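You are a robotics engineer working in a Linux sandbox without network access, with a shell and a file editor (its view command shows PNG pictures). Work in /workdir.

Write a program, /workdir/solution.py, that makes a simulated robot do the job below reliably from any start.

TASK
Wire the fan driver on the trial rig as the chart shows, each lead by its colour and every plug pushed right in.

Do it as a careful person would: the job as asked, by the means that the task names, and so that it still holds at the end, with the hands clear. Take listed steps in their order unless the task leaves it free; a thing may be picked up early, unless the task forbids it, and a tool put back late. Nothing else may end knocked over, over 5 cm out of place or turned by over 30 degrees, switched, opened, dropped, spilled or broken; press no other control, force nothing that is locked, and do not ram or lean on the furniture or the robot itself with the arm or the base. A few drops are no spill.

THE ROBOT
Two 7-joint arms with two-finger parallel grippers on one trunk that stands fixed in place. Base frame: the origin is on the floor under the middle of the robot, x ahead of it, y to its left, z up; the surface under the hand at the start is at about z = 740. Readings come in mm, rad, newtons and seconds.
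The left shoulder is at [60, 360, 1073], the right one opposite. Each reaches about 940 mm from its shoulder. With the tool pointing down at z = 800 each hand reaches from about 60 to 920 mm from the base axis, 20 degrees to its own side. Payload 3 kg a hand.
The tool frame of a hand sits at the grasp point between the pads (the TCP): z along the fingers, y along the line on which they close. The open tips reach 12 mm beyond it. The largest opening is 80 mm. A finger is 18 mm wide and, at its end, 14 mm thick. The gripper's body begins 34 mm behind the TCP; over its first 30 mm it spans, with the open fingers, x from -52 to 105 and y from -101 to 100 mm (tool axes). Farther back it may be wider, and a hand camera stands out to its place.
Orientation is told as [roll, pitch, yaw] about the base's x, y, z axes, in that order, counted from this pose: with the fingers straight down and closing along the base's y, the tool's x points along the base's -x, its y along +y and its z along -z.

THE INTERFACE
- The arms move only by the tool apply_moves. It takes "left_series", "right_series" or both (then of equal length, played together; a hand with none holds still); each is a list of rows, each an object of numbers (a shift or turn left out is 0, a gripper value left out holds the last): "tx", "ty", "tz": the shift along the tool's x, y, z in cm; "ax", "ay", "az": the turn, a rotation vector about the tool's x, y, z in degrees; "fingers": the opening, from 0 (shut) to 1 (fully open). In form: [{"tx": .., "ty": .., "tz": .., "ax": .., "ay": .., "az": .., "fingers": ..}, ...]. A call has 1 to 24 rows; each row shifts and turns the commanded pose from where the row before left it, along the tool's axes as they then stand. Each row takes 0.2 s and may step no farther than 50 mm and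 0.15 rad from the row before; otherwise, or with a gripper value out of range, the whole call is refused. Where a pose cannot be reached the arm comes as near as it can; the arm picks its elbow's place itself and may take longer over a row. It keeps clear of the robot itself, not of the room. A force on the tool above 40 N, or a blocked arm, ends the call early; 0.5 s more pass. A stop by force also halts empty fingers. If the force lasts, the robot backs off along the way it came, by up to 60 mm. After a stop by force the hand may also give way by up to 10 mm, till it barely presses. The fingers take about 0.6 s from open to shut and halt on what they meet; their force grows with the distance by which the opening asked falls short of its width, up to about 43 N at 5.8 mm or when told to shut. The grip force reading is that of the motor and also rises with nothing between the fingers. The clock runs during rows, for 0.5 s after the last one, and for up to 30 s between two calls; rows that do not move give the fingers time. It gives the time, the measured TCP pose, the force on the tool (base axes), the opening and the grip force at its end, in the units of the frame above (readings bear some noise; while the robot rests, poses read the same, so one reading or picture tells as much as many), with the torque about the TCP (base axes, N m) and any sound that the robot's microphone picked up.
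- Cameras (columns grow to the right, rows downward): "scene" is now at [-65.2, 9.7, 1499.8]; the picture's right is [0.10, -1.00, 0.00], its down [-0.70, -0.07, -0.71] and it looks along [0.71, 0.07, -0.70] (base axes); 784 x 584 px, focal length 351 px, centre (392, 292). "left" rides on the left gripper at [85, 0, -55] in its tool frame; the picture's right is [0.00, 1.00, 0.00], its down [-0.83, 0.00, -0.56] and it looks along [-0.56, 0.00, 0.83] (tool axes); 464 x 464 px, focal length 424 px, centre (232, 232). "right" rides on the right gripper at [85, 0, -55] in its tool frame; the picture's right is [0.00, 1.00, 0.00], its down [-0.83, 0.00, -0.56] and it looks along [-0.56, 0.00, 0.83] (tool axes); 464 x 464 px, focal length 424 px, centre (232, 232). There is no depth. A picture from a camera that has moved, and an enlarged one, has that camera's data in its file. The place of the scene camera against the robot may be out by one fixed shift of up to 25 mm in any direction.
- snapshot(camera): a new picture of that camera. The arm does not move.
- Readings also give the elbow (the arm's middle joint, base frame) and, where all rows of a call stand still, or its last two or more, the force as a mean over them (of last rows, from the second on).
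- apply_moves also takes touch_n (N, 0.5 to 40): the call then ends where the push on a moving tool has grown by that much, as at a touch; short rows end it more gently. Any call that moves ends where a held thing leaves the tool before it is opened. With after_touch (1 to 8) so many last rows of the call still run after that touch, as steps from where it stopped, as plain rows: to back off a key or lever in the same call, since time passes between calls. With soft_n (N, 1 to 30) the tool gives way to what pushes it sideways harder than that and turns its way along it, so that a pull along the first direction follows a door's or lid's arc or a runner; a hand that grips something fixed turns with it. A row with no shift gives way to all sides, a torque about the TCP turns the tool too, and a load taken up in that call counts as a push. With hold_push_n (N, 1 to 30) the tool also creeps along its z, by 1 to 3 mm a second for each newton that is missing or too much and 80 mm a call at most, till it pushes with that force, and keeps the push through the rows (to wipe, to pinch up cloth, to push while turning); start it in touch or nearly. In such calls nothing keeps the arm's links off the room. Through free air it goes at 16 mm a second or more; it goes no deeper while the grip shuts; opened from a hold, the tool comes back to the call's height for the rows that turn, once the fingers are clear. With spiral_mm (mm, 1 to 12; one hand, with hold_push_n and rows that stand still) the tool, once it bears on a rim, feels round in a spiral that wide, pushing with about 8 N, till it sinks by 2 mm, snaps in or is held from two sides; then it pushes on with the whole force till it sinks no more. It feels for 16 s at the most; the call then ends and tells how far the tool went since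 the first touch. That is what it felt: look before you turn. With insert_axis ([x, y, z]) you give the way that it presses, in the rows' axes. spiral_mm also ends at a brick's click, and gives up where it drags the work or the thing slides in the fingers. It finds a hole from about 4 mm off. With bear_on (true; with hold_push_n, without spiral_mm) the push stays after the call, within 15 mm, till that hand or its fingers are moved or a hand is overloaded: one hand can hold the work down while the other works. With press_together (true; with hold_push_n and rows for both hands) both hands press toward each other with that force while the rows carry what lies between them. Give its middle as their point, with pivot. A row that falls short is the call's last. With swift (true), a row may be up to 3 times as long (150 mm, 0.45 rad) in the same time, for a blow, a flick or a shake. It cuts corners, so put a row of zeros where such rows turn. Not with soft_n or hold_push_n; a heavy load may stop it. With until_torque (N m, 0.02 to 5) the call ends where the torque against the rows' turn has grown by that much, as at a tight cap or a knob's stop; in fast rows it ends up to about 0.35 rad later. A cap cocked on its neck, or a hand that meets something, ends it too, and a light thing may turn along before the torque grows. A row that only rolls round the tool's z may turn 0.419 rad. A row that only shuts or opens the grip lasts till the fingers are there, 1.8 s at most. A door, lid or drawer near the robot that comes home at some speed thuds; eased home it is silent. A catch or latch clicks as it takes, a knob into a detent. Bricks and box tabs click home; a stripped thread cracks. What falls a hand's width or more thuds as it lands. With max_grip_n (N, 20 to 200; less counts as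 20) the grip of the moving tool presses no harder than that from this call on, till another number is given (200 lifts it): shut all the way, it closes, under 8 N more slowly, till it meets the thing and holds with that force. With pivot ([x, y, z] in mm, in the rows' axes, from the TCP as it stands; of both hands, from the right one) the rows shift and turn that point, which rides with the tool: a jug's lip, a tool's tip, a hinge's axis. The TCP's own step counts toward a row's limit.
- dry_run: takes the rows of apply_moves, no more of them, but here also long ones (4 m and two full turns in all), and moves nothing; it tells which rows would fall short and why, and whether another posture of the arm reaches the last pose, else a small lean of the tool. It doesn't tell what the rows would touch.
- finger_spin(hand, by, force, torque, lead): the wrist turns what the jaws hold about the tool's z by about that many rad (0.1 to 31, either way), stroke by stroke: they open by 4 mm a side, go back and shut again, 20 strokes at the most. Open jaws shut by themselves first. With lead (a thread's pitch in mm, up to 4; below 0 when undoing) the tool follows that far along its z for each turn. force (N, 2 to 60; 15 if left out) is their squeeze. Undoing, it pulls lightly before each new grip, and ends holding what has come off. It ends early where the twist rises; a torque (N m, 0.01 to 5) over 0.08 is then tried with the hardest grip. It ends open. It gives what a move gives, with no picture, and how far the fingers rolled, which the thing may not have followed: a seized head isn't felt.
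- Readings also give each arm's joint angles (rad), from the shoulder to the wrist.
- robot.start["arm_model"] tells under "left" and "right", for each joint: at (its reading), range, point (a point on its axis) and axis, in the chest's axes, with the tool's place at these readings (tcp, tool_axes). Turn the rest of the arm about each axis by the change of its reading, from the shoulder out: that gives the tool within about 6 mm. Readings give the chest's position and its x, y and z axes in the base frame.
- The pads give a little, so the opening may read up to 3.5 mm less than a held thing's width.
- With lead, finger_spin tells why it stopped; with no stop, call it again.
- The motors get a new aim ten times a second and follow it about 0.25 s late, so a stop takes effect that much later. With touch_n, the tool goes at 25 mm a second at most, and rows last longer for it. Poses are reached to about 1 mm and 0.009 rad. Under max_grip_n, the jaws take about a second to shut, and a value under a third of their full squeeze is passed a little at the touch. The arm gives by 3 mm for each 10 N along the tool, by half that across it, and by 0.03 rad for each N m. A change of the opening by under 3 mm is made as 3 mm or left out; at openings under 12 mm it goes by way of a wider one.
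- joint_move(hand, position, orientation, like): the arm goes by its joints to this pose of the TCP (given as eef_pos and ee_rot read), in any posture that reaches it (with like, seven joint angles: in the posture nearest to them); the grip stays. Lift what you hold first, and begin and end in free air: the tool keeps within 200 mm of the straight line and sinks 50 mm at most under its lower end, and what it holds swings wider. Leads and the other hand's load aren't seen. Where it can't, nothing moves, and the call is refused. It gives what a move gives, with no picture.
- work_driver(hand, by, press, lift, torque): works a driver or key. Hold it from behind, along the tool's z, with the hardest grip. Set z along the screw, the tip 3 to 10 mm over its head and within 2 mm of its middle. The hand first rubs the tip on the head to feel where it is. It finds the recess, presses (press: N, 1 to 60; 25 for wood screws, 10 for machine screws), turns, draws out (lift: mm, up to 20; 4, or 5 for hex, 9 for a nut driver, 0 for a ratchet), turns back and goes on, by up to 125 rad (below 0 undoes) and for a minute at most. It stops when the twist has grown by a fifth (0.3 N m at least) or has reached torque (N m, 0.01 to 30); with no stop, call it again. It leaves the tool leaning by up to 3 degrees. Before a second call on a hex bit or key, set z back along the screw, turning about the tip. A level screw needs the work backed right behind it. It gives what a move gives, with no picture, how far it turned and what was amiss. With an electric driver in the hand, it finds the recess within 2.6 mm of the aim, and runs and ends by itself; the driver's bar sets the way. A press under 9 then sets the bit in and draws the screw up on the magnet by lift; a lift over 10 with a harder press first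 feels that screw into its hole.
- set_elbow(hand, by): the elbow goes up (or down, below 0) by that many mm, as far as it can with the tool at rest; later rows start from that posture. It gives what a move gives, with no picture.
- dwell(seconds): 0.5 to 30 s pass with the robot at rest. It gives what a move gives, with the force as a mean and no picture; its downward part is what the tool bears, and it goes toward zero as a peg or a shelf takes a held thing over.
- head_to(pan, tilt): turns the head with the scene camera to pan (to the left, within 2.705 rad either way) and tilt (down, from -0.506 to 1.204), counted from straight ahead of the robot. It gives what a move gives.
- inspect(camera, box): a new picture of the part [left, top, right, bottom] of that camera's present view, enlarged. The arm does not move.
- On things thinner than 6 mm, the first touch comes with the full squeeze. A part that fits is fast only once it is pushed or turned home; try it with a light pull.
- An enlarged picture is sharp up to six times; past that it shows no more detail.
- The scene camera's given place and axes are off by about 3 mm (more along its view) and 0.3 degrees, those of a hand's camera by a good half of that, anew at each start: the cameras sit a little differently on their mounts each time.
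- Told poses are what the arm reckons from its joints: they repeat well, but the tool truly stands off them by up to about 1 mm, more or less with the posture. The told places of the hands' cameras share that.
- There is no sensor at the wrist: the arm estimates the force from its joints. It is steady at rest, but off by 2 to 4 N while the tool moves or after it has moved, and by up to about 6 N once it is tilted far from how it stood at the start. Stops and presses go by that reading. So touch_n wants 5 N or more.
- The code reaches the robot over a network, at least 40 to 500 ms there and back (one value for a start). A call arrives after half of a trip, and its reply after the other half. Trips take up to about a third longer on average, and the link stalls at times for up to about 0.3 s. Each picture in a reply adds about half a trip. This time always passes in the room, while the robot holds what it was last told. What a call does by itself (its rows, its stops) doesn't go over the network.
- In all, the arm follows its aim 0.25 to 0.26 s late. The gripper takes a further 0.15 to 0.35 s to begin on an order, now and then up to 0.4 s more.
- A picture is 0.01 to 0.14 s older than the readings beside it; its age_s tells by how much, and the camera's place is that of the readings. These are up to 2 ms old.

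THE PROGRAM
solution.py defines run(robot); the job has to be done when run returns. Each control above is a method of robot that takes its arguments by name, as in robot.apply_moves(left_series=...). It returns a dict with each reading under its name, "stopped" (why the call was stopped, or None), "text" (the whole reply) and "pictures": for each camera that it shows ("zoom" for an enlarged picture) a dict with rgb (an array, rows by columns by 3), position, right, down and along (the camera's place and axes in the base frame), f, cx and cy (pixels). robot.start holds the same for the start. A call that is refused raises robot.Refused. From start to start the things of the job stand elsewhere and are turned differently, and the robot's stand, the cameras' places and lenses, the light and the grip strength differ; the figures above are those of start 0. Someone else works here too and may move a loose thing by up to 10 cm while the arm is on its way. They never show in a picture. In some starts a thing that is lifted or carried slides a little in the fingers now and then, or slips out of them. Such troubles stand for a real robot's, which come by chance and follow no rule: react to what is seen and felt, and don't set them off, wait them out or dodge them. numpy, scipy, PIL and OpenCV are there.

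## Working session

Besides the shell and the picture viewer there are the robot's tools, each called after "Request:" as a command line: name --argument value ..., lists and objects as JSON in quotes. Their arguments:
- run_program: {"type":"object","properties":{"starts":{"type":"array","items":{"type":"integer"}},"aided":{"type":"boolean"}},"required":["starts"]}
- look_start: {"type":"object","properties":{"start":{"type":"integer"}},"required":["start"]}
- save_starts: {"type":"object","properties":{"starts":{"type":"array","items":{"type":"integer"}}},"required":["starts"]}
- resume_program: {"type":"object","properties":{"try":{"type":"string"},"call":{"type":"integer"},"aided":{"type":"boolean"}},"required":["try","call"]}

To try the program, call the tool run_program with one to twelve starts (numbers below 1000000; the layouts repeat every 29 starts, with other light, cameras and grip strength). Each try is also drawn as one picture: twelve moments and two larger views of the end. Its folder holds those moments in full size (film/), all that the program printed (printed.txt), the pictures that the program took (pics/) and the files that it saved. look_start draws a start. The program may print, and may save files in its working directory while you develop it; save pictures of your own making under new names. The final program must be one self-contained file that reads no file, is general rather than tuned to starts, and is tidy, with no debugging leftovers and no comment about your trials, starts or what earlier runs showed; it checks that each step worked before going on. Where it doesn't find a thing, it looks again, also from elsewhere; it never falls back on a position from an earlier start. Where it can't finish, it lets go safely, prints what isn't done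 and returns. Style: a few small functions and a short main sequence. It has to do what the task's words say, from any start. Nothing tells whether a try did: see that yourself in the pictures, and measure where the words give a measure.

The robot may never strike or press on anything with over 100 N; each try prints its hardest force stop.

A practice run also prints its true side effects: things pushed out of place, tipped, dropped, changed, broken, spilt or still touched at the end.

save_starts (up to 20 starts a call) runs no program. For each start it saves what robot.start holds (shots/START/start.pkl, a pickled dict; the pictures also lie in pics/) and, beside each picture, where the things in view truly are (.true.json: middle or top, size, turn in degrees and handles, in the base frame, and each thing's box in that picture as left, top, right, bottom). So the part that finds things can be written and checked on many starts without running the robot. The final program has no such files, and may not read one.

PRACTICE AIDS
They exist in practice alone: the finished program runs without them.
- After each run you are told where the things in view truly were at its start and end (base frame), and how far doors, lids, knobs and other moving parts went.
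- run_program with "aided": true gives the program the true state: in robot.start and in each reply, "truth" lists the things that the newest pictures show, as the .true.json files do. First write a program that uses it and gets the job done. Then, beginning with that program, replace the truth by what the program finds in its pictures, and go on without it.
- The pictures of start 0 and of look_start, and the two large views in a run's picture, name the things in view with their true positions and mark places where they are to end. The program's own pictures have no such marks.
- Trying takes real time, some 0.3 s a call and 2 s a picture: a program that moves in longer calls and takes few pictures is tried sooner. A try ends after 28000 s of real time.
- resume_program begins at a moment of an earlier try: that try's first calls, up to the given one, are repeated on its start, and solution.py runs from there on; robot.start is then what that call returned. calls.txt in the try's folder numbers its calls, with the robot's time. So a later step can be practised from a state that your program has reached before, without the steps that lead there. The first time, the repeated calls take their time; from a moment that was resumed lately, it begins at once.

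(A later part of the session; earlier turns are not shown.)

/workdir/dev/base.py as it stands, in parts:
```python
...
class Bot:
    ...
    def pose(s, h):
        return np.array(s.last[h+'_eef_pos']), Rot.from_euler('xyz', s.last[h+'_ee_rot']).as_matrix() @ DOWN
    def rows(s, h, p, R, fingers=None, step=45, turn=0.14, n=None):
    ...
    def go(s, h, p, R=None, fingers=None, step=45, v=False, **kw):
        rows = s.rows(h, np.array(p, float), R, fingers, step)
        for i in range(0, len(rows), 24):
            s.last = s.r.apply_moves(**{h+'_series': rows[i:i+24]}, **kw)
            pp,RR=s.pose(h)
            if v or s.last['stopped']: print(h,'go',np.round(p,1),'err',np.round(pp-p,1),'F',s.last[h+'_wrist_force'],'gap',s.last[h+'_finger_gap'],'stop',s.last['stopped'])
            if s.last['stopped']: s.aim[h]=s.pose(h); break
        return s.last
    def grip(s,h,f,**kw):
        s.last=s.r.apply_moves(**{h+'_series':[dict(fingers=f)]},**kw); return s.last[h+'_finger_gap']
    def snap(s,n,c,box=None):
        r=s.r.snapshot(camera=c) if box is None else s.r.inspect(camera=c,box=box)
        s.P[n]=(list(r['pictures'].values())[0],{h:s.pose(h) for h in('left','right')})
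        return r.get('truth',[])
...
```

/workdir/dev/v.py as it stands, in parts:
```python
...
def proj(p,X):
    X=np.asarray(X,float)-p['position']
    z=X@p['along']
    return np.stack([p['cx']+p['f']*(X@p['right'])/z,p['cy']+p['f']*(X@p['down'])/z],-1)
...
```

View /workdir/dev/a.png

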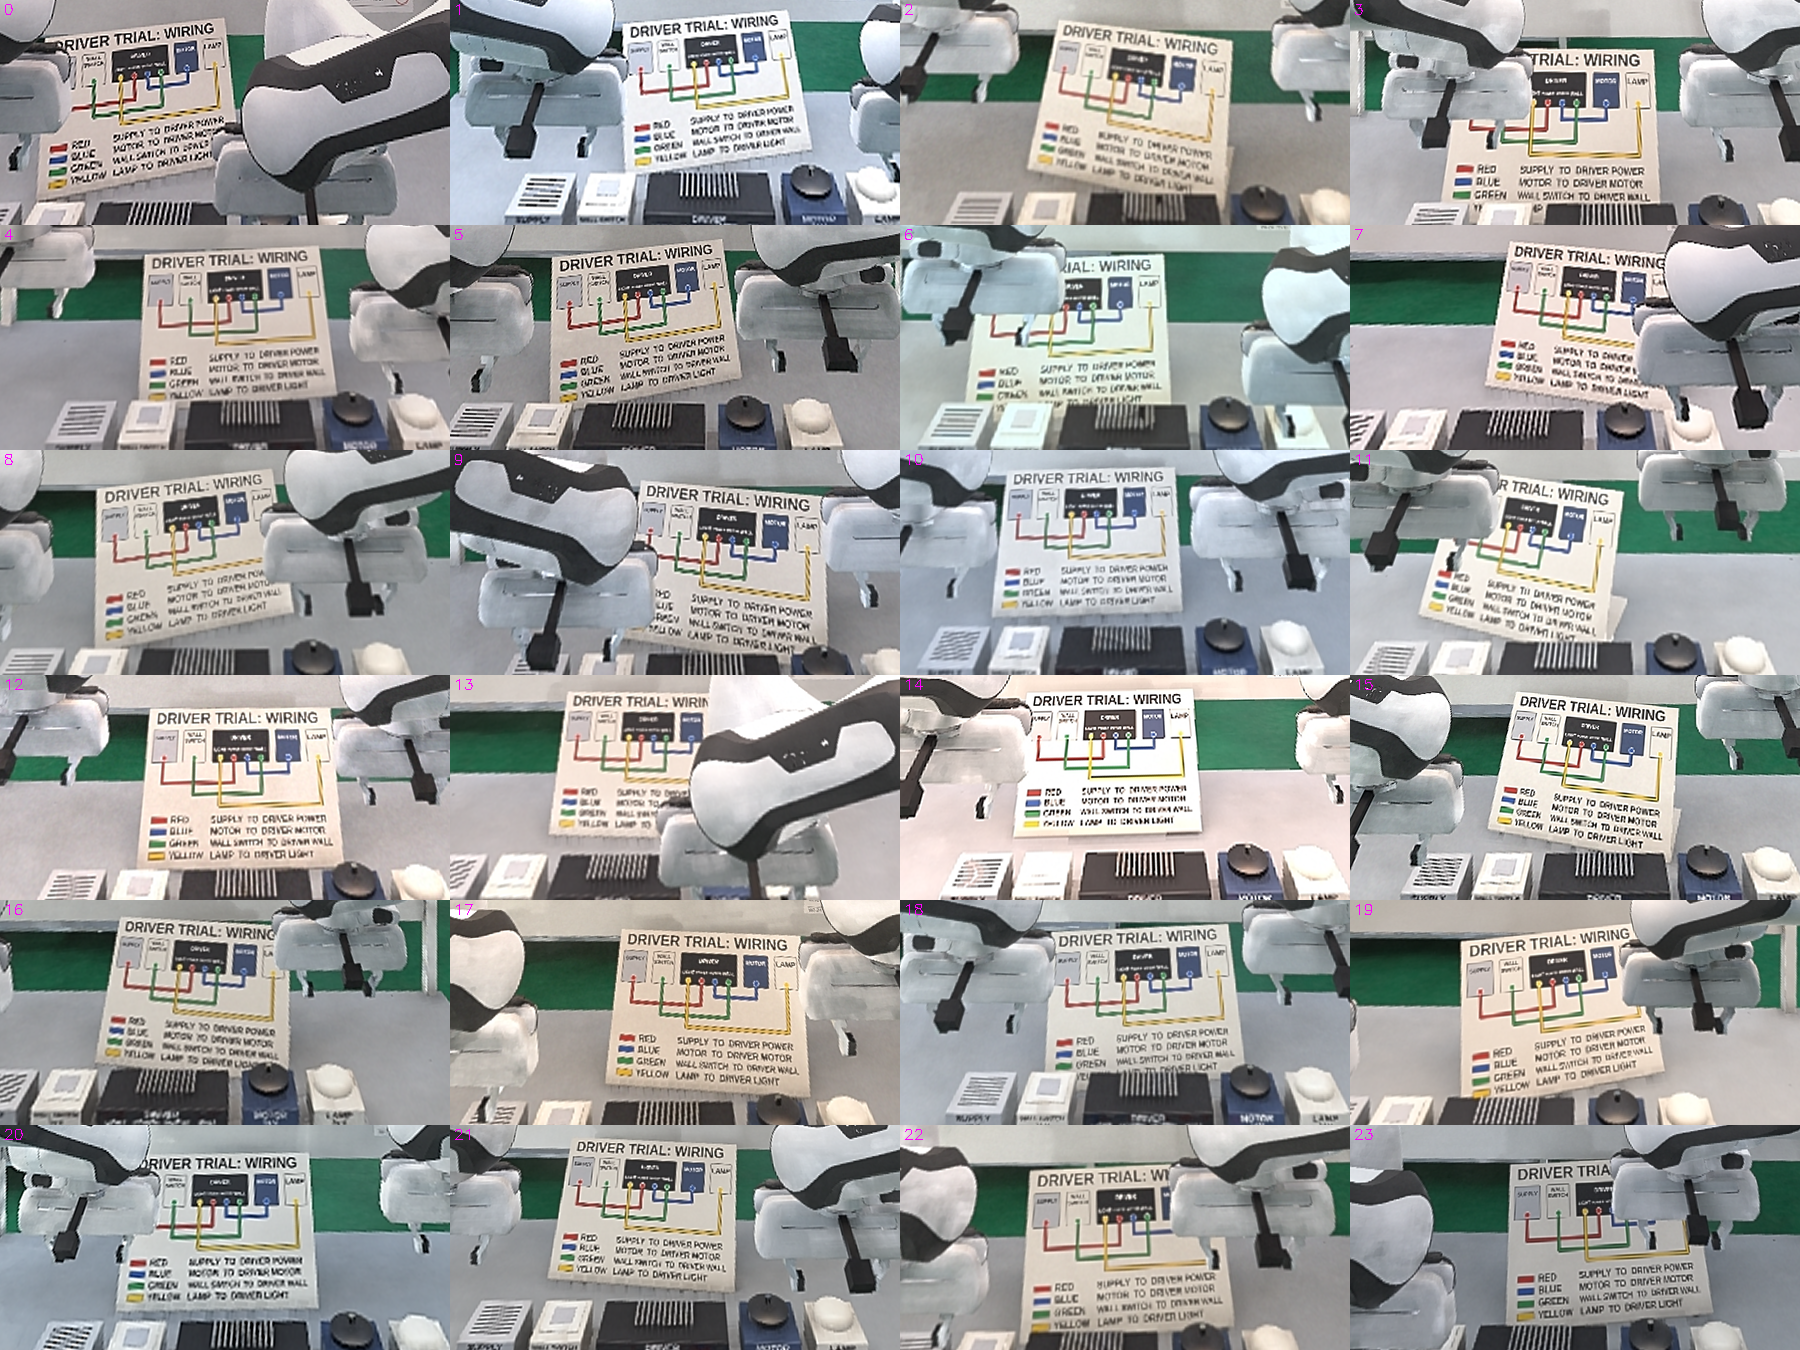

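```bash
mkdir -p /workdir/dev && cd /workdir && cat > dev/core.py <<'E'
"""Wires the fan driver on the trial rig: four coloured leads, eight plugs, as the chart shows.

Lengths are in mm and angles in degrees. Places are given in the rig's frame: x runs into
its front (0 on the face), y to the left from the driver's middle, z up from the floor.
Poses are 4 x 4 matrices; a plug's x axis runs from its boot to its pin.
"""
from collections import Counter, namedtuple
from itertools import groupby, permutations

import cv2
import numpy as np
from numpy.linalg import inv, norm
from scipy.ndimage import map_coordinates
from scipy.optimize import minimize
from scipy.spatial.transform import Rotation

BENCH_Z, BENCH_FRONT = 740.0, -305.0
LYING_Z, TRAVEL_Z = BENCH_Z + 7, BENCH_Z + 98
SOCKETS = np.array([[0, y, BENCH_Z + 34] for y in (304, 184.4, 81, 27, -27, -81, -189.7, -309.5)])
BARREL_RADIUS, HALF_BARREL = 7.0, 13.0
HUES = {'red': 2, 'yellow': 47, 'green': 132, 'blue': 223}
PARK = {'left': (450, 490, 1060), 'right': (450, -490, 1060)}
FROM_ABOVE = np.array([[0, -1, 0], [-1, 0, 0], [0, 0, -1.0]]).T
FROM_FRONT = np.array([[0, -1, 0], [0, 0, -1], [1, 0, 0.0]]).T
FINGER_BOX = [112, 224, 352, 464]

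Plug = namedtuple('Plug', 'colour pose')
Grip = namedtuple('Grip', 'pose opening gap force')
Bench = namedtuple('Bench', 'loose fitted cables')
Job = namedtuple('Job', 'hand plug grip socket')


# ---------------------------------------------------------------- geometry

def pose(place, yaw=0.0, pitch=0.0):
    matrix = np.eye(4)
    matrix[:3, :3] = Rotation.from_euler('ZY', [yaw, pitch], degrees=True).as_matrix()
    matrix[:3, 3] = place
    return matrix


def tool_pose(place, yaw=0.0, tilt=20.0):
    """The fingers point down, leaning forward by tilt."""
    return pose(place, yaw, -tilt) @ np.diag([-1.0, 1, -1, 1])


def apply(matrix, points):
    return np.asarray(points) @ matrix[:3, :3].T + matrix[:3, 3]


def yaw_of(matrix):
    return np.degrees(np.arctan2(matrix[1, 0], matrix[0, 0]))


def raised(tool):
    return pose([0, 0, TRAVEL_Z - tool[2, 3]]) @ tool


def backed(tool, by):
    return tool @ pose([0, 0, -by])


def seat(socket):
    """The pose of a plug that is pushed right into the socket at this place."""
    return pose(socket - [HALF_BARREL, 0, 0])


def meet(origins, rays):
    """The point nearest to all lines, and how far it is off the worst of them."""
    across = [np.eye(3) - np.outer(ray, ray) / (ray @ ray) for ray in rays]
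    point = np.linalg.solve(sum(across), sum(a @ o for a, o in zip(across, origins)))
    return point, max(norm(a @ (point - o)) for a, o in zip(across, origins))


# A plug goes in held by the sides of its barrel. Where there is no room for that, it is
# first taken by the two ends of the barrel and laid down somewhere better.
SIDE_GRIP = Grip(tool_pose([-5, 0, 8.5]), 25, (11.5, 14.5), 200)
END_GRIPS = [Grip(tool_pose([0, 0, 0], side + skew, tilt) @ pose([-3, 0, -16]), 48, (23, 46), 20)
             for skew in (0, 8, -8, 16, -16, 24, -24) for tilt in (20, 28) for side in (90, -90)]


# ---------------------------------------------------------------- the robot

class View:
    """A picture with its pinhole camera; a flattened one also has a scale in px per mm."""

    def __init__(self, rgb, position, axes, f, centre, scale=None):
        self.rgb, self.position, self.axes = rgb, position, axes
        self.f, self.centre, self.scale = f, centre, scale

    def project(self, points):
        local = (np.asarray(points) - self.position) @ self.axes
        return self.centre + self.f * local[..., :2] / np.maximum(local[..., 2:], 1e-3)

    def ray(self, pixels):
        return (np.asarray(pixels) - self.centre) / self.f @ self.axes[:, :2].T + self.axes[:, 2]

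    def point(self, pixels):
        return self.position + self.ray(pixels) * self.f / self.scale


class Robot:
    """The robot's controls and readings in the rig's frame."""

    def __init__(self, robot):
        self.robot, self.reply = robot, robot.start
        self.frame, self.scene_shift, self.scene = np.eye(4), np.zeros(3), None

    def tool(self, hand):
        tool = pose(self.reply[hand + '_eef_pos'])
        tool[:3, :3] = Rotation.from_euler('xyz', self.reply[hand + '_ee_rot']).as_matrix()
        return inv(self.frame) @ tool @ tool_pose([0, 0, 0], tilt=0)

    def force(self, hand):
        return self.reply[hand + '_wrist_force'] @ self.frame[:3, :3]

    def holds(self, hand, grip):
        return grip.gap[0] < self.reply[hand + '_finger_gap'] < grip.gap[1]

    def rows(self, hand, goals, step, turn):
        rows, start = [], self.tool(hand)
        for goal in goals:
            change = inv(start) @ goal
            spin = Rotation.from_matrix(change[:3, :3]).as_rotvec(degrees=True)
            count = int(max(norm(change[:3, 3]) / step, norm(spin) / turn)) + 1
            for k in range(count):
                shift = Rotation.from_rotvec(-spin * k / count, degrees=True).apply(change[:3, 3])
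                values = np.r_[shift / 10, spin] / count
                rows.append(dict(zip(('tx', 'ty', 'tz', 'ax', 'ay', 'az'), values.tolist())))
            start = goal
        return rows

    def move(self, hand, *goals, step=45, opening=None, **options):
        """Goes through the poses in straight lines; False if something stopped it."""
        rows = self.rows(hand, goals, step, 8)
        if opening is not None:
            rows[0]['fingers'] = opening / 80
        for k in range(0, len(rows), 24):
            self.reply = self.robot.apply_moves(**{hand + '_series': rows[k:k + 24]}, **options)
            if self.reply['stopped']:
                return False
        return True

    def reaches(self, hand, *goals):
        rows = self.rows(hand, goals, 250, 45)
        return 'fall short' not in self.robot.dry_run(**{hand + '_series': rows})['text']

    def fingers(self, hand, opening, **options):
        rows = [{'fingers': opening / 80}]
        self.reply = self.robot.apply_moves(**{hand + '_series': rows}, **options)

    def park(self, hand):
        self.move(hand, inv(self.frame) @ tool_pose(PARK[hand], tilt=0))

    def look(self, camera, box=None):
        if box is None:
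            picture = self.robot.snapshot(camera=camera)['pictures'][camera]
        else:
            picture = self.robot.inspect(camera=camera, box=box)['pictures']['zoom']
        position = picture['position'] + self.scene_shift * (camera == 'scene')
        axes = np.array([picture['right'], picture['down'], picture['along']]).T
        return View(picture['rgb'], apply(inv(self.frame), position), self.frame[:3, :3].T @ axes,
                    picture['f'], np.array([picture['cx'], picture['cy']]) - 0.5)

    def turn_head(self, pan, tilt):
        self.reply = self.robot.head_to(pan=pan, tilt=tilt)
        self.scene = self.look('scene'), self.frame

    def zoom(self, xs, ys, zs):
        """An enlarged scene picture of that block of space."""
        view, frame = self.scene
        corners = [(x, y, z) for x in xs for y in ys for z in zs]
        pixels = view.project(apply(inv(frame) @ self.frame, corners) - self.scene_shift)
        pixels = np.clip(pixels, 0, view.rgb.shape[1::-1])
        return self.look('scene', [int(v) for v in (*pixels.min(0), *pixels.max(0))])

    def bench_views(self):
        return [self.zoom((-330, 50), (y - 225, y + 225), (BENCH_Z,)) for y in (-420, 0, 420)]


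# ---------------------------------------------------------------- pictures

def flatten(views, middle, axes, size, scale):
    """Joins pictures from one place into a true-to-scale one of the plane through middle."""
    offset = (np.asarray(middle) - views[0].position) @ axes
    shape = np.multiply(size, scale).astype(int)
    flat = View(np.zeros((*shape[::-1], 3), np.uint8), views[0].position, axes, offset[2] * scale,
                shape / 2 - offset[:2] * scale, scale)
    points, best = flat.point(np.dstack(np.meshgrid(*map(np.arange, shape)))), 0
    for view in views:
        pixels = view.project(points).astype(np.float32)
        margin = np.minimum(pixels, np.subtract(view.rgb.shape[1::-1], 1) - pixels).min(2)
        flat.rgb[margin > best] = cv2.remap(view.rgb, pixels, None, cv2.INTER_LINEAR)[margin > best]
        best = np.maximum(best, margin)
    return flat


def blur(image, sigma):
    return cv2.GaussianBlur(image.astype(np.float32), (0, 0), sigma)


def sample(image, pixels):
    return map_coordinates(image, [pixels[..., 1], pixels[..., 0]], order=1)


def colour_masks(rgb):
    hue, saturation, value = cv2.split(cv2.cvtColor(blur(rgb, 0.7) / 255, cv2.COLOR_RGB2HSV))
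    strong = (saturation > 0.33) & (saturation * value > 0.12)
    return {colour: strong & (abs((hue - middle + 180) % 360 - 180) < 22)
            for colour, middle in HUES.items()}


def find_holes(flat, least):
    """Dark holes in light rings: their places on the flattened plane, the clearest first."""
    grey = np.log(blur(flat.rgb.mean(2), 0.5 * flat.scale + 0.3) + 25)
    around = [cv2.warpAffine(grey, np.c_[np.eye(2), 4.6 * flat.scale * np.r_[np.cos(a), np.sin(a)]],
                             grey.shape[::-1]) for a in np.arange(8) * np.pi / 4]
    depth = np.min(around, 0) - grey
    count, labels = cv2.connectedComponents((depth > least).astype(np.uint8))
    holes = []
    for label in range(1, count):
        rows, columns = np.nonzero(labels == label)
        weights = depth[rows, columns] - least
        holes.append((weights.sum(), flat.point(weights @ np.c_[columns, rows] / weights.sum())))
    return [place for _, place in sorted(holes, key=lambda hole: -hole[0])]


def find_sockets(flat):
    """The eight holes that are spaced like the rig's sockets, or None."""
    holes = np.array(find_holes(flat, 0.12))
    length = SOCKETS[0, 1] - SOCKETS[-1, 1]
    best, sockets = 25, None
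    for left, right in permutations(holes, 2):
        if left[1] > right[1] and abs(norm(left - right) / length - 1) < 0.06:
            expected = right + np.outer(SOCKETS[:, 1] - SOCKETS[-1, 1], left - right) / length
            misses = norm(expected[:, None] - holes, axis=2)
            if np.minimum(misses.min(1), 8).sum() < best:
                best = np.minimum(misses.min(1), 8).sum()
                sockets = np.where(misses.min(1)[:, None] < 4, holes[misses.argmin(1)], expected)
    return sockets


def read_wiring(view):
    """The colours of the eight wires where they leave the chart's boxes, from left to right."""
    flat = flatten([view], (180, 0, BENCH_Z + 230), FROM_FRONT, (900, 360), 1)
    labels = sum(k * mask for k, mask in enumerate(colour_masks(flat.rgb).values(), 1))
    votes = Counter()
    for slope in np.arange(-0.3, 0.3, 0.02):
        shear = np.array([[1, 0, 0], [slope, 1, -450 * slope]])
        for row in cv2.warpAffine(labels.astype(np.uint8), shear, (900, 360), flags=cv2.INTER_NEAREST):
            edges = np.flatnonzero(np.diff(row, prepend=0, append=0))
            wires = [row[a] for a, b in zip(edges, edges[1:]) if row[a] and 2 <= b - a <= 10]
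            for k in range(len(wires) - 7):
                if sorted(wires[k:k + 8]) == [1, 1, 2, 2, 3, 3, 4, 4]:
                    votes[tuple(list(HUES)[wire - 1] for wire in wires[k:k + 8])] += 1
    ranked = votes.most_common(2) + [(None, 0)] * 2
    return ranked[0][0] if ranked[0][1] >= 2 * ranked[1][1] + 10 else None


def match(view, mask, plug_pose):
    """How well a plug in this pose explains the mask: up to 1 for its outline, 0.3 for its boot."""
    turn = np.arange(16) * np.pi / 8
    rims = [np.c_[np.full(16, x), BARREL_RADIUS * np.cos(turn), BARREL_RADIUS * np.sin(turn)]
            for x in (-HALF_BARREL, HALF_BARREL)]
    hull = cv2.convexHull(view.project(apply(plug_pose, np.vstack(rims))).astype(np.float32))[:, 0]
    hull = np.vstack([hull, hull[:1]])
    along = np.r_[0, np.cumsum(norm(np.diff(hull, axis=0), axis=1))]
    outline = np.c_[tuple(np.interp(np.arange(64) / 64 * along[-1], along, c) for c in hull.T)]
    outward = np.multiply.outer([0.03, 0.07, 0.13, 0.22, 0.35], outline - outline.mean(0))
    boot = view.project(apply(plug_pose, [(x, y, 0) for x in (-17, -20, -23) for y in (-2, 2)]))
    contrast = sample(mask, outline - outward) - sample(mask, outline + outward)
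    return contrast.mean() + 0.3 * sample(mask, boot).mean()


def fit_plug(seen, guess, free):
    """Fits the free ones of x, y, z, yaw and pitch to (view, mask) pairs: the pose, its match."""
    def posed(values):
        change = np.zeros(5)
        change[list(free)] = values
        return guess @ pose(change[:3], *3 * change[3:])

    def misfit(values):
        return -np.mean([match(view, mask, posed(values)) for view, mask in seen])

    values = np.zeros(len(free))
    for size in (2.5, 0.8):
        simplex = values + size * np.eye(len(free) + 1, len(free), -1)
        values = minimize(misfit, values, method='Nelder-Mead',
                          options=dict(initial_simplex=simplex, xatol=0.05, fatol=1e-3)).x
    return posed(values), -misfit(values)


def find_leads(flat):
    """Loose plugs, the clearest first, and each lead's points in a picture of the bench top."""
    plugs, cables = [], {}
    pixels = np.dstack(np.meshgrid(*map(np.arange, flat.rgb.shape[1::-1])))
    x = flat.point(pixels)[..., 0]
    square = np.ones((int(34 * flat.scale) | 1,) * 2, np.uint8)
    for colour, mask in colour_masks(flat.rgb).items():
        wide = cv2.dilate(cv2.morphologyEx(mask.astype(np.uint8), cv2.MORPH_OPEN, square), square)
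        mask = mask & (x < -2) & (x > BENCH_FRONT) & (wide == 0)
        rays = flat.ray(pixels[mask][::int(4 * flat.scale ** 2)])
        cables[colour] = flat.position + rays * (flat.position[2] - BENCH_Z - 2)
        density, seen = blur(mask, 5 * flat.scale), [(flat, blur(mask, 0.6 * flat.scale))]
        for _ in range(4):
            _, peak, _, pixel = cv2.minMaxLoc(density)
            if peak < 0.55:
                break
            guesses = sorted((pose(flat.point(pixel), yaw) for yaw in range(0, 360, 20)),
                             key=lambda guess: -match(*seen[0], guess))
            opposite = guesses[0] @ pose([0, 0, 0], 180)
            found, score = max((fit_plug(seen, guess, (0, 1, 3)) for guess in (*guesses[:2], opposite)),
                               key=lambda fit: fit[1])
            if score > 0.6:
                plugs.append((score, Plug(colour, found)))
            cv2.circle(density, pixel, int(20 * flat.scale), 0, -1)
    return [plug for _, plug in sorted(plugs, key=lambda found: -found[0])], cables


def seen_as(view, colour, sigma):
    return view, blur(colour_masks(view.rgb)[colour], sigma)
E
cat > dev/t1.py <<'E'
import sys,pickle,time; sys.path.insert(0,'dev')
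from core import *
from v import tile
np.set_printoptions(precision=1,suppress=True,linewidth=200)
def V(p,frame=np.eye(4),sh=0):
    axes=np.array([p['right'],p['down'],p['along']]).T
    return View(p['rgb'],apply(inv(frame),p['position']+sh),frame[:3,:3].T@axes,p['f'],np.array([p['cx'],p['cy']])-.5)
if __name__=='__main__':
    P=pickle.load(open('runs/006_start0/P.pkl','rb'))
    F=pose([709,150,0])
    for n in ['upz','frontz','nearz','lowz','front','near','up']:
        p,poses=P[n]; T=pose(poses['right'][0]); T[:3,:3]=poses['right'][1]
        v=V(p); t=time.time()
        for off in ([0,0,0],[3,0,2],[-3,0,-2]):
            g=T@inv(SIDE_GRIP.pose)@pose(off)
            f,s=fit_plug([seen_as(v,'green',v.f/400)],g,(0,1,2,4))
            r=SIDE_GRIP.pose@inv(T)@f
            print(n,r[:3,3],'pitch',round(np.degrees(-np.arcsin(r[2,0])),1),'tip',apply(r,[22,0,0]),round(s,3),round(time.time()-t,2))
    for s in range(10):
        P=pickle.load(open(f'runs/008_start{s}/P.pkl','rb'))
        t=time.time()
        S=find_sockets(flatten([V(p) for p in P['z']],(750,0,774),FROM_ABOVE,(1300,340),1))
        F=pose([S[:,0].mean(),S[2:6,1].mean(),0])
        plugs,cables=find_leads(flatten([V(p,F) for p in P['z']],(-150,0,747),FROM_ABOVE,(1260,340),1))
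        print(s,F[:2,3],len(plugs),round(time.time()-t,1),[int(yaw_of(p.pose)) for p in plugs],[len(c) for c in cables.values()])
E
python3 dev/t1.py
```

```text
upz [2.4 0.4 1.1] pitch 0.3 tip [24.4  0.4  1. ] 1.137 0.08
upz [2.4 0.4 1.1] pitch 0.3 tip [24.4  0.4  1. ] 1.137 0.13
upz [2.4 0.4 1.1] pitch 0.3 tip [24.4  0.4  1. ] 1.137 0.19
frontz [ 2.1 -0.3  1.1] pitch -0.6 tip [24.1 -0.3  1.3] 1.086 0.06
frontz [ 2.1 -0.3  1.1] pitch -0.6 tip [24.1 -0.3  1.3] 1.086 0.11
frontz [ 2.1 -0.3  1.1] pitch -0.6 tip [24.1 -0.3  1.3] 1.086 0.17
nearz [ 2.8 -0.4  0.7] pitch -1.0 tip [24.8 -0.4  1.1] 1.09 0.05
nearz [ 2.7 -0.4  0.7] pitch -0.9 tip [24.7 -0.4  1.1] 1.09 0.11
nearz [ 2.8 -0.4  0.7] pitch -1.0 tip [24.8 -0.4  1.1] 1.09 0.17
lowz [ 2.7 -0.2  1. ] pitch -0.9 tip [24.7 -0.2  1.4] 1.093 0.05
lowz [ 2.6 -0.2  1. ] pitch -0.9 tip [24.6 -0.2  1.4] 1.093 0.11
lowz [ 2.6 -0.2  1. ] pitch -0.9 tip [24.6 -0.2  1.4] 1.093 0.17
front [ 3.4 -0.2  0.9] pitch -0.3 tip [25.4 -0.2  1. ] 1.05 0.05
front [ 3.4 -0.2  0.9] pitch -0.3 tip [25.4 -0.2  1. ] 1.05 0.1
front [ 3.4 -0.2  0.9] pitch -0.3 tip [25.4 -0.2  1. ] 1.05 0.16
near [ 6.  -0.4  0. ] pitch -1.7 tip [28.  -0.4  0.7] 1.078 0.06
near [ 5.8 -0.4  0.1] pitch -1.5 tip [27.8 -0.4  0.7] 1.078 0.11
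near [ 5.8 -0.4  0.1] pitch -1.6 tip [27.8 -0.4  0.7] 1.078 0.18
up [3.3 0.2 0.8] pitch 1.4 tip [25.3  0.2  0.2] 1.12 0.05
up [3.3 0.2 0.8] pitch 1.5 tip [25.3  0.2  0.2] 1.12 0.1
up [3.2 0.2 0.8] pitch 1.5 tip [25.2  0.2  0.2] 1.12 0.16
0 [714.9 159.9] 14 1.7 [86, 86, -92, -92, 95, 95, -84, -84, -93, 85, 85, 86, -92, -92] [1045, 1130, 782, 854]
1 [788.1 -16. ] 16 1.8 [89, 89, -89, -89, 76, 89, 89, -103, -103, -88, -88, 87, 87, -90, -91, -104] [999, 1111, 869, 1075]
2 [734.9  -4.9] 16 1.7 [-88, -88, -94, -94, 88, 88, 85, 84, 82, 82, -95, -95, -90, -90, 93, 90] [1139, 1310, 829, 850]
3 [713.1 -17.3] 16 2.0 [-93, -93, 87, 87, -92, -92, 93, 94, 148, 148, -100, -100, 72, 71, -88, -88] [1000, 1133, 842, 825]
4 [783.    0.7] 16 1.8 [-83, -83, 92, 92, -88, -88, 95, 95, -83, -83, 94, 94, -96, -96, 86, 89] [1104, 1278, 853, 868]
5 [775.7 107.2] 15 1.7 [-92, -92, -84, -84, 91, 91, 96, 99, 99, -79, -79, -101, -101, 78, 78] [1111, 1246, 821, 858]
6 [773.1  46.7] 16 2.0 [82, 81, 89, 89, 82, 82, -96, -96, -95, -95, -89, -89, -78, -78, 100, 100] [1103, 1201, 900, 900]
7 [756.9 150.1] 15 2.0 [94, 94, -84, -84, 100, 100, 95, 95, -70, -84, -84, 90, 90, -89, -89] [1079, 1204, 845, 849]
8 [723.7  82.4] 16 1.7 [81, 81, 81, 81, 80, 80, -84, -84, -96, -96, -100, -100, 86, 86, -94, -94] [1032, 1165, 834, 823]
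9 [711.5 -21.2] 16 2.0 [84, 84, -93, -93, 87, 87, 96, 96, -89, -89, -82, -82, 95, 95, -86, -86] [1054, 1212, 842, 915]
```

```bash
cd /workdir && python3 - <<'E'
s=open('dev/core.py').read()
s=s.replace("""            if score > 0.6:
                plugs.append((score, Plug(colour, found)))
            cv2.circle(density, pixel, int(20 * flat.scale), 0, -1)
""","""            if score > 0.6 and all(apart(found, plug.pose) > 10 for _, plug in plugs):
                plugs.append((score, Plug(colour, found)))
            cv2.circle(density, pixel, int(25 * flat.scale), 0, -1)
""").replace("""def raised(tool):""","""def apart(one, other):
    return norm(one[:3, 3] - other[:3, 3])


def raised(tool):""")
s+='''

# ---------------------------------------------------------------- finding things

def sight_socket(robot, hand, socket, within, box=None):
    """Looks at a socket from both sides: its place and the last picture, or None."""
    origins, rays = [], []
    distance = 50 + within
    for side in (28, -28, 42, -42, 16, -16):
        if not robot.move(hand, tool_pose([-distance, socket[1] + side, TRAVEL_Z]), step=30):
            return None
        view = robot.look(hand, box)
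        flat = flatten([view], socket, FROM_FRONT, (2 * within + 20,) * 2, 4)
        leads = blur(sum(colour_masks(flat.rgb).values()), 3 * flat.scale)
        for hole in find_holes(flat, 0.25):
            if norm(hole - socket) < within and sample(leads, flat.project([hole]))[0] < 0.1:
                origins.append(view.position)
                rays.append(hole - view.position)
                break
        if len(rays) >= 2:
            place, miss = meet(origins, rays)
            if miss < 0.7 and norm(place - socket) < within:
                return place, view
    return None


def rig_frame(left, right):
    """The frame in which the two outer sockets lie at these places."""
    frame = pose((left + right) / 2 * [1, 1, 0], np.degrees(np.arctan2(*(right - left)[:2] * [1, -1])))
    return frame @ pose([0, -SOCKETS[[0, -1], 1].mean(), 0])


def locate_rig(robot):
    """Finds the rig with the scene camera, then exactly with the hands, and trues up the former."""
    for pan, ahead in ((0, 860), (0.25, 860), (-0.25, 860), (0, 660), (0, 1000)):
        robot.frame = pose([ahead, 400 * pan, 0])
        robot.turn_head(pan, 0.85)
        flat = flatten(robot.bench_views(), (-140, 0, SOCKETS[0, 2]), FROM_ABOVE, (1260, 340), 1)
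        rough = find_sockets(flat)
        if rough is None:
            continue
        rough, camera = apply(robot.frame, rough), apply(robot.frame, flat.position)
        robot.frame = rig_frame(rough[0], rough[-1])
        ends = []
        for hand, socket in (('left', SOCKETS[0]), ('right', SOCKETS[-1])):
            ends.append(sight_socket(robot, hand, socket, 55))
            robot.park(hand)
        if all(ends):
            robot.frame = robot.frame @ rig_frame(ends[0][0], ends[1][0])
            robot.scene_shift = meet(apply(robot.frame, SOCKETS), rough - camera)[0] - camera
            return True
    return False


def read_chart(robot):
    """The colour that each socket takes, from left to right, or None."""
    for y in (0, 120, -120):
        wiring = read_wiring(robot.zoom((180,), (y - 330, y + 330), (BENCH_Z + 70, BENCH_Z + 380)))
        if wiring:
            return wiring
    for hand, y in (('left', 60), ('right', -60)):
        robot.move(hand, tool_pose([-170, y, BENCH_Z + 330], tilt=40))
        wiring = read_wiring(robot.look(hand))
        robot.park(hand)
        if wiring:
            return wiring
    return None


def fitted_plugs(views, wiring):
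    """The plugs that stand in their sockets, by socket number."""
    fitted = {}
    for k, colour in enumerate(wiring):
        home = seat(SOCKETS[k])
        flat = flatten(views, home[:3, 3], FROM_ABOVE, (80, 100), 2)
        found, score = fit_plug([seen_as(flat, colour, 1.2)], home, (0, 1))
        if score > 0.6 and abs(found[1, 3] - home[1, 3]) < 3 and apart(found, home) < 10:
            fitted[k] = Plug(colour, found)
    return fitted


def survey(robot, wiring):
    """Where all plugs and leads are; the hands look for plugs that the scene camera misses."""
    views = robot.bench_views()
    fitted = fitted_plugs(views, wiring)
    plugs, cables = find_leads(flatten(views, (-150, 0, LYING_Z), FROM_ABOVE, (1260, 340), 1))
    wanted = Counter(colour for k, colour in enumerate(wiring) if k not in fitted)
    for y in (-120, 120, -300, 300, -480, 480):
        if not wanted - Counter(plug.colour for plug in plugs):
            break
        hand = 'left' if y > 0 else 'right'
        robot.move(hand, tool_pose([-130, y, BENCH_Z + 280], tilt=-15))
        found, _ = find_leads(flatten([robot.look(hand)], (-150, y, LYING_Z), FROM_ABOVE, (400, 340), 1))
        plugs += [new for new in found if all(apart(new.pose, old.pose) > 20 for old in plugs)]
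        robot.park(hand)
    loose = [plug for colour in HUES for plug in [p for p in plugs if p.colour == colour][:wanted[colour]]]
    return Bench(loose, fitted, cables)


# ---------------------------------------------------------------- planning

def clearance(tool, opening, balls):
    """The least distance between the hand and obstacles given as rows of x, y, z, radius."""
    half = opening / 2
    parts = np.array([[(-21, 0, -100), (21, 101, -34)],             # body
                      [(-52, 0, -80), (-20, 22, -41)],              # block
                      [(70, 0, -74), (106, 17, -44)],               # camera
                      [(-10, half, -34), (10, half + 24, -14)],     # knuckles
                      [(-9, half, -14), (9, half + 14, 12)]])       # finger ends
    local = apply(inv(tool), balls[:, :3])[:, None]
    local[..., 1] = abs(local[..., 1])
    outside = np.maximum(parts[:, 0] - local, local - parts[:, 1])
    distance = norm(np.maximum(outside, 0), axis=2) + np.minimum(outside.max(2), 0)
    return (distance.min(1) - balls[:, 3]).min(initial=99)


def rig_balls():
    """The rig's front, its top and the taller parts behind the front."""
    profile = [(0, z) for z in range(10, 74, 7)] + [(10, 73)] + [(20, z) for z in range(73, 120, 7)]
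    return np.array([(x, y, BENCH_Z + z, 0) for x, z in profile for y in range(-360, 361, 8)], float)


def plug_balls(plugs):
    balls = np.array([(-20, 0, 0, 4), (-7, 0, 0, 8), (0, 0, 0, 8), (7, 0, 0, 8), (18, 0, 0, 3)], float)
    return np.vstack([balls[:0]] + [np.c_[apply(plug.pose, balls[:, :3]), balls[:, 3]] for plug in plugs])


def hard_things(bench, plug):
    others = [other for other in (*bench.loose, *bench.fitted.values()) if other is not plug]
    return np.vstack([rig_balls(), plug_balls(others)])


def other_leads(cables, plug):
    points = np.vstack([cables[colour] for colour in cables if colour != plug.colour])
    return np.c_[points, np.ones(len(points))]


def other_end(bench, plug):
    return next((other for other in (*bench.loose, *bench.fitted.values())
                 if other.colour == plug.colour and other is not plug), plug)


def socket_for(bench, plug, wiring):
    """A lead's left plug goes into its left socket."""
    free = [k for k, colour in enumerate(wiring) if colour == plug.colour and k not in bench.fitted]
    return free[0] if plug.pose[1, 3] > other_end(bench, plug).pose[1, 3] else free[-1]


def hands_for(y):
    return ('left', 'right') if y > 0 else ('right', 'left')


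def insertion(robot, plug, socket):
    """The job of putting this plug straight into the socket, if a hand can do it."""
    take, put = plug.pose @ SIDE_GRIP.pose, seat(SOCKETS[socket]) @ SIDE_GRIP.pose
    for hand in hands_for(apply(robot.frame, (take + put)[:3, 3] / 2)[1]):
        if robot.reaches(hand, raised(take), take, raised(put), pose([12, 0, 0]) @ put):
            return Job(hand, plug, SIDE_GRIP, socket)
    return None


def relocation(robot, bench, plug, skip):
    """The job of taking this plug by its ends, if a hand can do it; skip varies the grip."""
    hard, jobs = hard_things(bench, plug), []
    for grip in END_GRIPS:
        take = plug.pose @ grip.pose
        if abs(yaw_of(take @ tool_pose([0, 0, 0], tilt=0))) < 115 and clearance(take, grip.opening, hard) > 2:
            hand = next((hand for hand in hands_for(apply(robot.frame, take[:3, 3])[1])
                         if robot.reaches(hand, raised(take), take)), None)
            jobs += [Job(hand, plug, grip, None)] if hand else []
        if len(jobs) > skip:
            break
    return jobs[-1] if jobs else None


def next_job(robot, bench, wiring, tries):
    """Plugs too near the rig are moved first; then the inner ones go in before the outer ones."""
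    for socket, plug in bench.fitted.items():
        if apart(plug.pose, seat(SOCKETS[socket])) > 2.5 and tries[socket, 'press'] < 2:
            tries[socket, 'press'] += 1
            return insertion(robot, plug, socket)
    choices = []
    for plug in bench.loose:
        socket, take = socket_for(bench, plug, wiring), plug.pose @ SIDE_GRIP.pose
        far_end = other_end(bench, plug).pose
        drag = max(0, apart(seat(SOCKETS[socket]), far_end) - apart(plug.pose, far_end))
        cost = abs(plug.pose[1, 3]) + 2 * drag
        inserts, moves = tries[socket, 'insert'], tries[socket, 'move']
        cramped = clearance(take, SIDE_GRIP.opening, rig_balls()) < 4
        choices.append((cost + 400 * (moves - inserts / 2) + (-800 if cramped else 400), 'move', plug, socket))
        if not cramped and clearance(take, SIDE_GRIP.opening, hard_things(bench, plug)) > 2:
            tangled = clearance(take, SIDE_GRIP.opening, other_leads(bench.cables, plug)) < 1
            choices.append((cost + 300 * inserts + 1100 * tangled, 'insert', plug, socket))
    for _, kind, plug, socket in sorted(choices, key=lambda choice: choice[0]):
        job = (insertion(robot, plug, socket) if kind == 'insert'
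               else relocation(robot, bench, plug, tries[socket, kind] % 4))
        if job:
            tries[socket, kind] += 1
            return job
    return None


def free_spots(bench, plug):
    """Places to lay the plug down where it can be taken by its sides, the best first."""
    far_end, leads = other_end(bench, plug).pose, other_leads(bench.cables, plug)
    hard, spots = hard_things(bench, plug), []
    span = apart(plug.pose, far_end)
    for x in np.arange(-125, BENCH_FRONT + 45, -15):
        for y in plug.pose[1, 3] + np.arange(-180, 181, 20):
            spot = pose([x, y, LYING_Z], 85 if y > far_end[1, 3] else -85)
            room = min(norm(leads[:, :3] - spot[:3, 3], axis=1).min(initial=99) - 35,
                       clearance(spot @ SIDE_GRIP.pose, SIDE_GRIP.opening, hard) - 5, 20)
            stretch = apart(spot, far_end) - span
            cost = 0.3 * apart(spot, plug.pose) + 4 * max(stretch + 10, 0) + 0.3 * abs(stretch) - 8 * room
            spots.append((cost + 300 * (abs(y) > 520), spot))
    return [spot for _, spot in sorted(spots, key=lambda spot: spot[0])]


# ---------------------------------------------------------------- handling

def look_closely(robot, job):
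    """Measures the plug from two heights on the way down; None if it is no longer there."""
    hand, (colour, guess), grip = job.hand, job.plug, job.grip
    robot.move(hand, raised(guess @ grip.pose), opening=grip.opening)
    high = robot.look(hand)
    high = seen_as(flatten([high], guess[:3, 3], FROM_ABOVE, (120, 120), 3), colour, 1.5)
    guess, score = fit_plug([high], guess, (0, 1, 3))
    if score < 0.6 or apart(guess, job.plug.pose) > 15:
        return None
    robot.move(hand, backed(guess @ grip.pose, 45))
    found, score = fit_plug([high, seen_as(robot.look(hand), colour, 1.5)], guess, range(5))
    if score < 0.6:
        return None
    height = guess[2, 3] + max(found[2, 3] - guess[2, 3] - 2, 0)
    return pose([*found[:2, 3], height], yaw_of(found))


def take(robot, job):
    """Closes the hand on the plug; if that fails the hand lets go and comes back up."""
    hand, grip = job.hand, job.grip
    found = look_closely(robot, job)
    if found is not None:
        goal = found @ grip.pose
        robot.move(hand, backed(goal, 20))
        robot.move(hand, goal, step=3, touch_n=8)
        if apart(robot.tool(hand), goal) < 4:
            robot.fingers(hand, 0, max_grip_n=grip.force)
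            if robot.holds(hand, grip):
                return True
    let_go(robot, job)
    return False


def let_go(robot, job):
    robot.fingers(job.hand, job.grip.opening)
    clear = backed(robot.tool(job.hand), 45)
    robot.move(job.hand, clear, raised(clear))


def lift(robot, job):
    clear = backed(robot.tool(job.hand), 40)
    return robot.move(job.hand, clear, raised(clear), step=15) and robot.holds(job.hand, job.grip)


def lay_down(robot, job, bench):
    hand, grip = job.hand, job.grip
    for spot in free_spots(bench, job.plug)[:30]:
        goal = spot @ grip.pose
        if robot.holds(hand, grip) and robot.reaches(hand, raised(goal), goal):
            if robot.move(hand, raised(goal), pose([0, 0, 20]) @ goal, step=20):
                robot.move(hand, pose([0, 0, 1]) @ goal, step=3, touch_n=8)
            return


def push_home(robot, hand):
    """Pushes straight in, step by step, with a firm force; draws back if the plug does not click."""
    start, rest = robot.tool(hand), robot.force(hand)[0]
    pushed, load, clicked = 0, 0, False
    while pushed < 32 and load < (24 if clicked else 30):
        step = np.clip((32 - load) / 3.2, 1, 3)
        if not robot.move(hand, pose([step, 0, 0]) @ robot.tool(hand)):
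            return False
        pushed, load = pushed + step, rest - robot.force(hand)[0]
        clicked = clicked or 'snap' in str(robot.reply.get('heard'))
    sunk = robot.tool(hand)[0, 3] - start[0, 3]
    robot.move(hand, pose([(sunk if clicked else 0) - pushed, 0, 0]) @ robot.tool(hand), step=4)
    return clicked


def plug_in(robot, job):
    """Measures the socket and the plug in the hand, lines them up and pushes the plug home."""
    hand = job.hand
    for _ in range(3):
        sighted = sight_socket(robot, hand, SOCKETS[job.socket], 8, FINGER_BOX)
        if sighted is None or not robot.holds(hand, job.grip):
            return False
        place, view = sighted
        tool = robot.tool(hand)
        held, score = fit_plug([seen_as(view, job.plug.colour, 2.5)], tool @ inv(job.grip.pose), (0, 1, 2, 4))
        goal = seat(place) @ inv(held) @ tool
        if score < 0.7 or abs(held[2, 0]) > 0.2 or clearance(goal, 13, rig_balls()) < 1:
            return False
        robot.move(hand, pose([-22, 0, 0]) @ goal, step=15)
        for distance in (18, 14):
            robot.move(hand, pose([-distance, 0, 0]) @ goal)
        if push_home(robot, hand):
            return True
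        robot.move(hand, pose([-35, 0, 0]) @ goal, step=10)
    return False


def do_job(robot, job, bench):
    if not take(robot, job):
        return
    if job.socket in bench.fitted:
        push_home(robot, job.hand)
    elif lift(robot, job) and (job.socket is None or not plug_in(robot, job)):
        lay_down(robot, job, bench)
    let_go(robot, job)


def run(robot):
    robot = Robot(robot)
    for hand in PARK:
        robot.park(hand)
    if not locate_rig(robot):
        print('Not done: the trial rig was not found.')
        return
    wiring = read_chart(robot)
    if wiring is None:
        print('Not done: the chart could not be read.')
        return
    tries = Counter()
    bench = survey(robot, wiring)
    while sum(tries.values()) < 40 and (job := next_job(robot, bench, wiring, tries)):
        do_job(robot, job, bench)
        robot.park(job.hand)
        bench = survey(robot, wiring)
    for k, colour in enumerate(wiring):
        if k not in bench.fitted or apart(bench.fitted[k].pose, seat(SOCKETS[k])) > 2.5:
            print(f'Not done: the {colour} plug is not home in socket {k + 1} from the left.')
'''
open('dev/core.py','w').write(s)
E
cat > dev/hooks.py <<'E'


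# ======== development hooks (not part of the final program)
import pickle as _pk, time as _tm, traceback as _tb
np.set_printoptions(precision=1, suppress=True, linewidth=220)
_S = dict(robot=None, log=[], pics=[], truth={}, calls=0)
def _L(*a):
    r = _S['robot']
    _S['log'].append('%6.1f c%-4d ' % (r.reply['clock'] if r else 0, _S['calls']) + ' '.join(str(x) for x in a))
def _P(m):
    if m is None: return 'None'
    return '(%.1f %.1f %.1f y%.0f p%.1f)' % (*m[:3, 3], yaw_of(m), np.degrees(-np.arcsin(m[2, 0])))
class _Spy:
    def __init__(s, r): s.r = r; s.start = r.start; s.Refused = r.Refused
    def __getattr__(s, n):
        def f(**k):
            out = getattr(s.r, n)(**k); _S['calls'] += 1
            if n == 'dry_run':
                if 'fall short' in out['text']: _L('   dry', list(k)[0], out['text'][:150].replace('\n', ' '))
            elif out.get('stopped') or out.get('heard'):
                _L('   !!', n, 'heard', out.get('heard'), 'stop', str(out.get('stopped'))[:140])
            if out.get('truth'): _S['truth'] = out['truth']
            return out
        return f
def _wrap(name, after=None, before=None):
    f = globals()[name]
    def g(*a, **k):
        if before: before(*a, **k)
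        out = f(*a, **k)
        if after: after(out, *a, **k)
        return out
    globals()[name] = g
_init = Robot.__init__
def _i(s, r): _init(s, r); _S['robot'] = s
Robot.__init__ = _i
_look = Robot.look
def _lk(s, camera, box=None):
    v = _look(s, camera, box)
    _S['pics'].append(dict(call=_S['calls'], camera=camera, box=box, view={k: x for k, x in v.__dict__.items() if k != 'rgb'}, tool={h: s.tool(h) for h in PARK},
                           tag=_S.get('tag'), frame=s.frame, truth=_S['truth']))
    return v
Robot.look = _lk
_move = Robot.move
def _mv(s, hand, *goals, **k):
    ok = _move(s, hand, *goals, **k)
    T = s.tool(hand); e = T[:3, 3] - goals[-1][:3, 3]
    a = np.degrees(Rotation.from_matrix(T[:3, :3].T @ goals[-1][:3, :3]).magnitude())
    if _S.get('push'): _S['push'].append('%.1f/%.0f' % (T[0, 3], -s.force(hand)[0]) + ('*' if s.reply.get('heard') else ''))
    elif norm(e) > 2.5 or a > 2 or norm(s.force(hand)) > 7: _L('   off', hand, e, 'ang %.1f' % a, 'F', s.force(hand))
    return ok
Robot.move = _mv
def _true(colour, near):
    r = _S['robot']; ps = [t for t in _S['truth'] if t['name'] == colour + ' plug']
    if not ps: return ''
    c = apply(inv(r.frame), [t['centre'] for t in ps]); k = norm(c - near[:3, 3], axis=1).argmin()
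    return 'true %s t%s' % (c[k], ps[k]['tilt'])
def _surv(b, robot, wiring):
    _S['pics'][-1]['bench'] = dict(loose=[tuple(p) for p in b.loose], fitted={k: tuple(p) for k, p in b.fitted.items()})
    _L('SURVEY', ' '.join('%s%s' % (p.colour[0], '(%.0f %.0f y%.0f)' % (*p.pose[:2, 3], yaw_of(p.pose))) for p in b.loose), '| in', ' '.join('%d:%.1f,%.1f' % (k, *(p.pose[:2, 3] - seat(SOCKETS[k])[:2, 3])) for k, p in b.fitted.items()))
_wrap('survey', _surv, lambda *a: _S.update(tag='survey'))
_wrap('locate_rig', lambda o, r: _L('RIG', o, _P(r.frame), 'shift', r.scene_shift), lambda *a: _S.update(tag='rig'))
_wrap('read_chart', lambda o, r: _L('CHART', o), lambda *a: _S.update(tag='chart'))
_wrap('next_job', lambda j, r, *a: _L('JOB', j and (j.hand, j.plug.colour, _P(j.plug.pose), 'socket', j.socket, 'grip', _P(j.grip.pose @ tool_pose([0, 0, 0], tilt=0)), 'elbow', j and np.array(r.reply[j.hand + '_elbow']))))
_wrap('look_closely', lambda o, r, j: _L('  close', _P(o), _true(j.plug.colour, j.plug.pose)), lambda r, j: _S.update(tag='close ' + j.plug.colour))
_wrap('take', lambda o, r, j: _L('  take', o, 'gap', r.reply[j.hand + '_finger_gap'], 'z %.1f' % r.tool(j.hand)[2, 3]))
_wrap('lift', lambda o, r, j: _L('  lift', o, 'gap', r.reply[j.hand + '_finger_gap']))
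_wrap('lay_down', lambda o, r, j, b: _L('  laid', _P(r.tool(j.hand) @ inv(j.grip.pose)), 'gap', r.reply[j.hand + '_finger_gap']))
_wrap('sight_socket', lambda o, r, h, s, *a: _L('  sight', o and o[0] - s))
_wrap('plug_in', lambda o, r, j: _L('  plug_in', o), lambda r, j: _S.update(tag='in ' + j.plug.colour, job=j))
def _fit(o, seen, guess, free):
    if tuple(free) == (0, 1, 2, 4): _L('  held', _P(inv(guess) @ o[0]), 'score %.2f' % o[1], _true(_S['job'].plug.colour, o[0]), 'vs', o[0][:3, 3])
    if len(seen) == 2: _L('  fit2', _P(o[0]), 'score %.2f' % o[1])
_wrap('fit_plug', _fit)
def _pa(o, r, h):
    _L('  push', o, ' '.join(_S['push']), 'end', r.tool(h)[:3, 3]); _S['push'] = None
_wrap('push_home', _pa, lambda r, h: _S.update(push=[str(r.tool(h)[:3, 3])]))
_run = run
def run(robot):
    t = _tm.time()
    try: _run(_Spy(robot))
    except Exception: _L(_tb.format_exc()); print(_tb.format_exc()[-600:])
    open('log.txt', 'w').write('\n'.join(_S['log']) + '\n')
    _pk.dump(_S['pics'], open('pics.pkl', 'wb'))
    n = lambda w: sum(w in l for l in _S['log'])
    print('jobs', n('JOB') - 1, 'laid', n('  laid'), 'takefail', n('take False'), 'pushfail', n('push False'), 'clock', round(_S['robot'].reply['clock']), 'real', round(_tm.time() - t))
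E
cat > dev/build.sh <<'E'
cd /workdir; cat dev/core.py dev/hooks.py > solution.py; python3 -c "import solution"
E
sh dev/build.sh; python3 dev/t1.py | tail -10; python3 -c "
import sys; sys.path.insert(0,'dev')
from core import *
F=pose([700,100,0],3); S=apply(F,SOCKETS); print(np.round(rig_frame(S[0],S[-1])-F,3))"
```

```text
0 [714.9 159.9] 8 1.4 [86, -92, 95, -84, -93, 85, 86, -92] [1045, 1130, 782, 854]
1 [788.1 -16. ] 8 1.4 [89, -89, 76, 89, -103, -88, 87, -91] [999, 1111, 869, 1075]
2 [734.9  -4.9] 8 1.4 [-88, -94, 88, 85, 82, -95, -90, 93] [1139, 1310, 829, 850]
3 [713.1 -17.3] 8 1.2 [-93, 87, -92, 93, 148, -100, 72, -88] [1000, 1133, 842, 825]
4 [783.    0.7] 8 1.5 [-83, 92, -88, 95, -83, 94, -96, 86] [1104, 1278, 853, 868]
5 [775.7 107.2] 8 1.3 [-92, -84, 91, 96, 99, -79, -101, 78] [1111, 1246, 821, 858]
6 [773.1  46.7] 8 1.6 [82, 89, 82, -96, -95, -89, -78, 100] [1103, 1201, 900, 900]
7 [756.9 150.1] 8 1.5 [94, -84, 100, 95, -70, -84, 90, -89] [1079, 1204, 845, 849]
8 [723.7  82.4] 8 1.1 [81, 81, 80, -84, -96, -100, 86, -94] [1032, 1165, 834, 823]
9 [711.5 -21.2] 8 1.4 [84, -93, 87, 96, -89, -82, 95, -86] [1054, 1212, 842, 915]
[[ 0.  0.  0.  0.]
 [-0.  0.  0.  0.]
 [ 0.  0.  0.  0.]
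 [ 0.  0.  0.  0.]]
```

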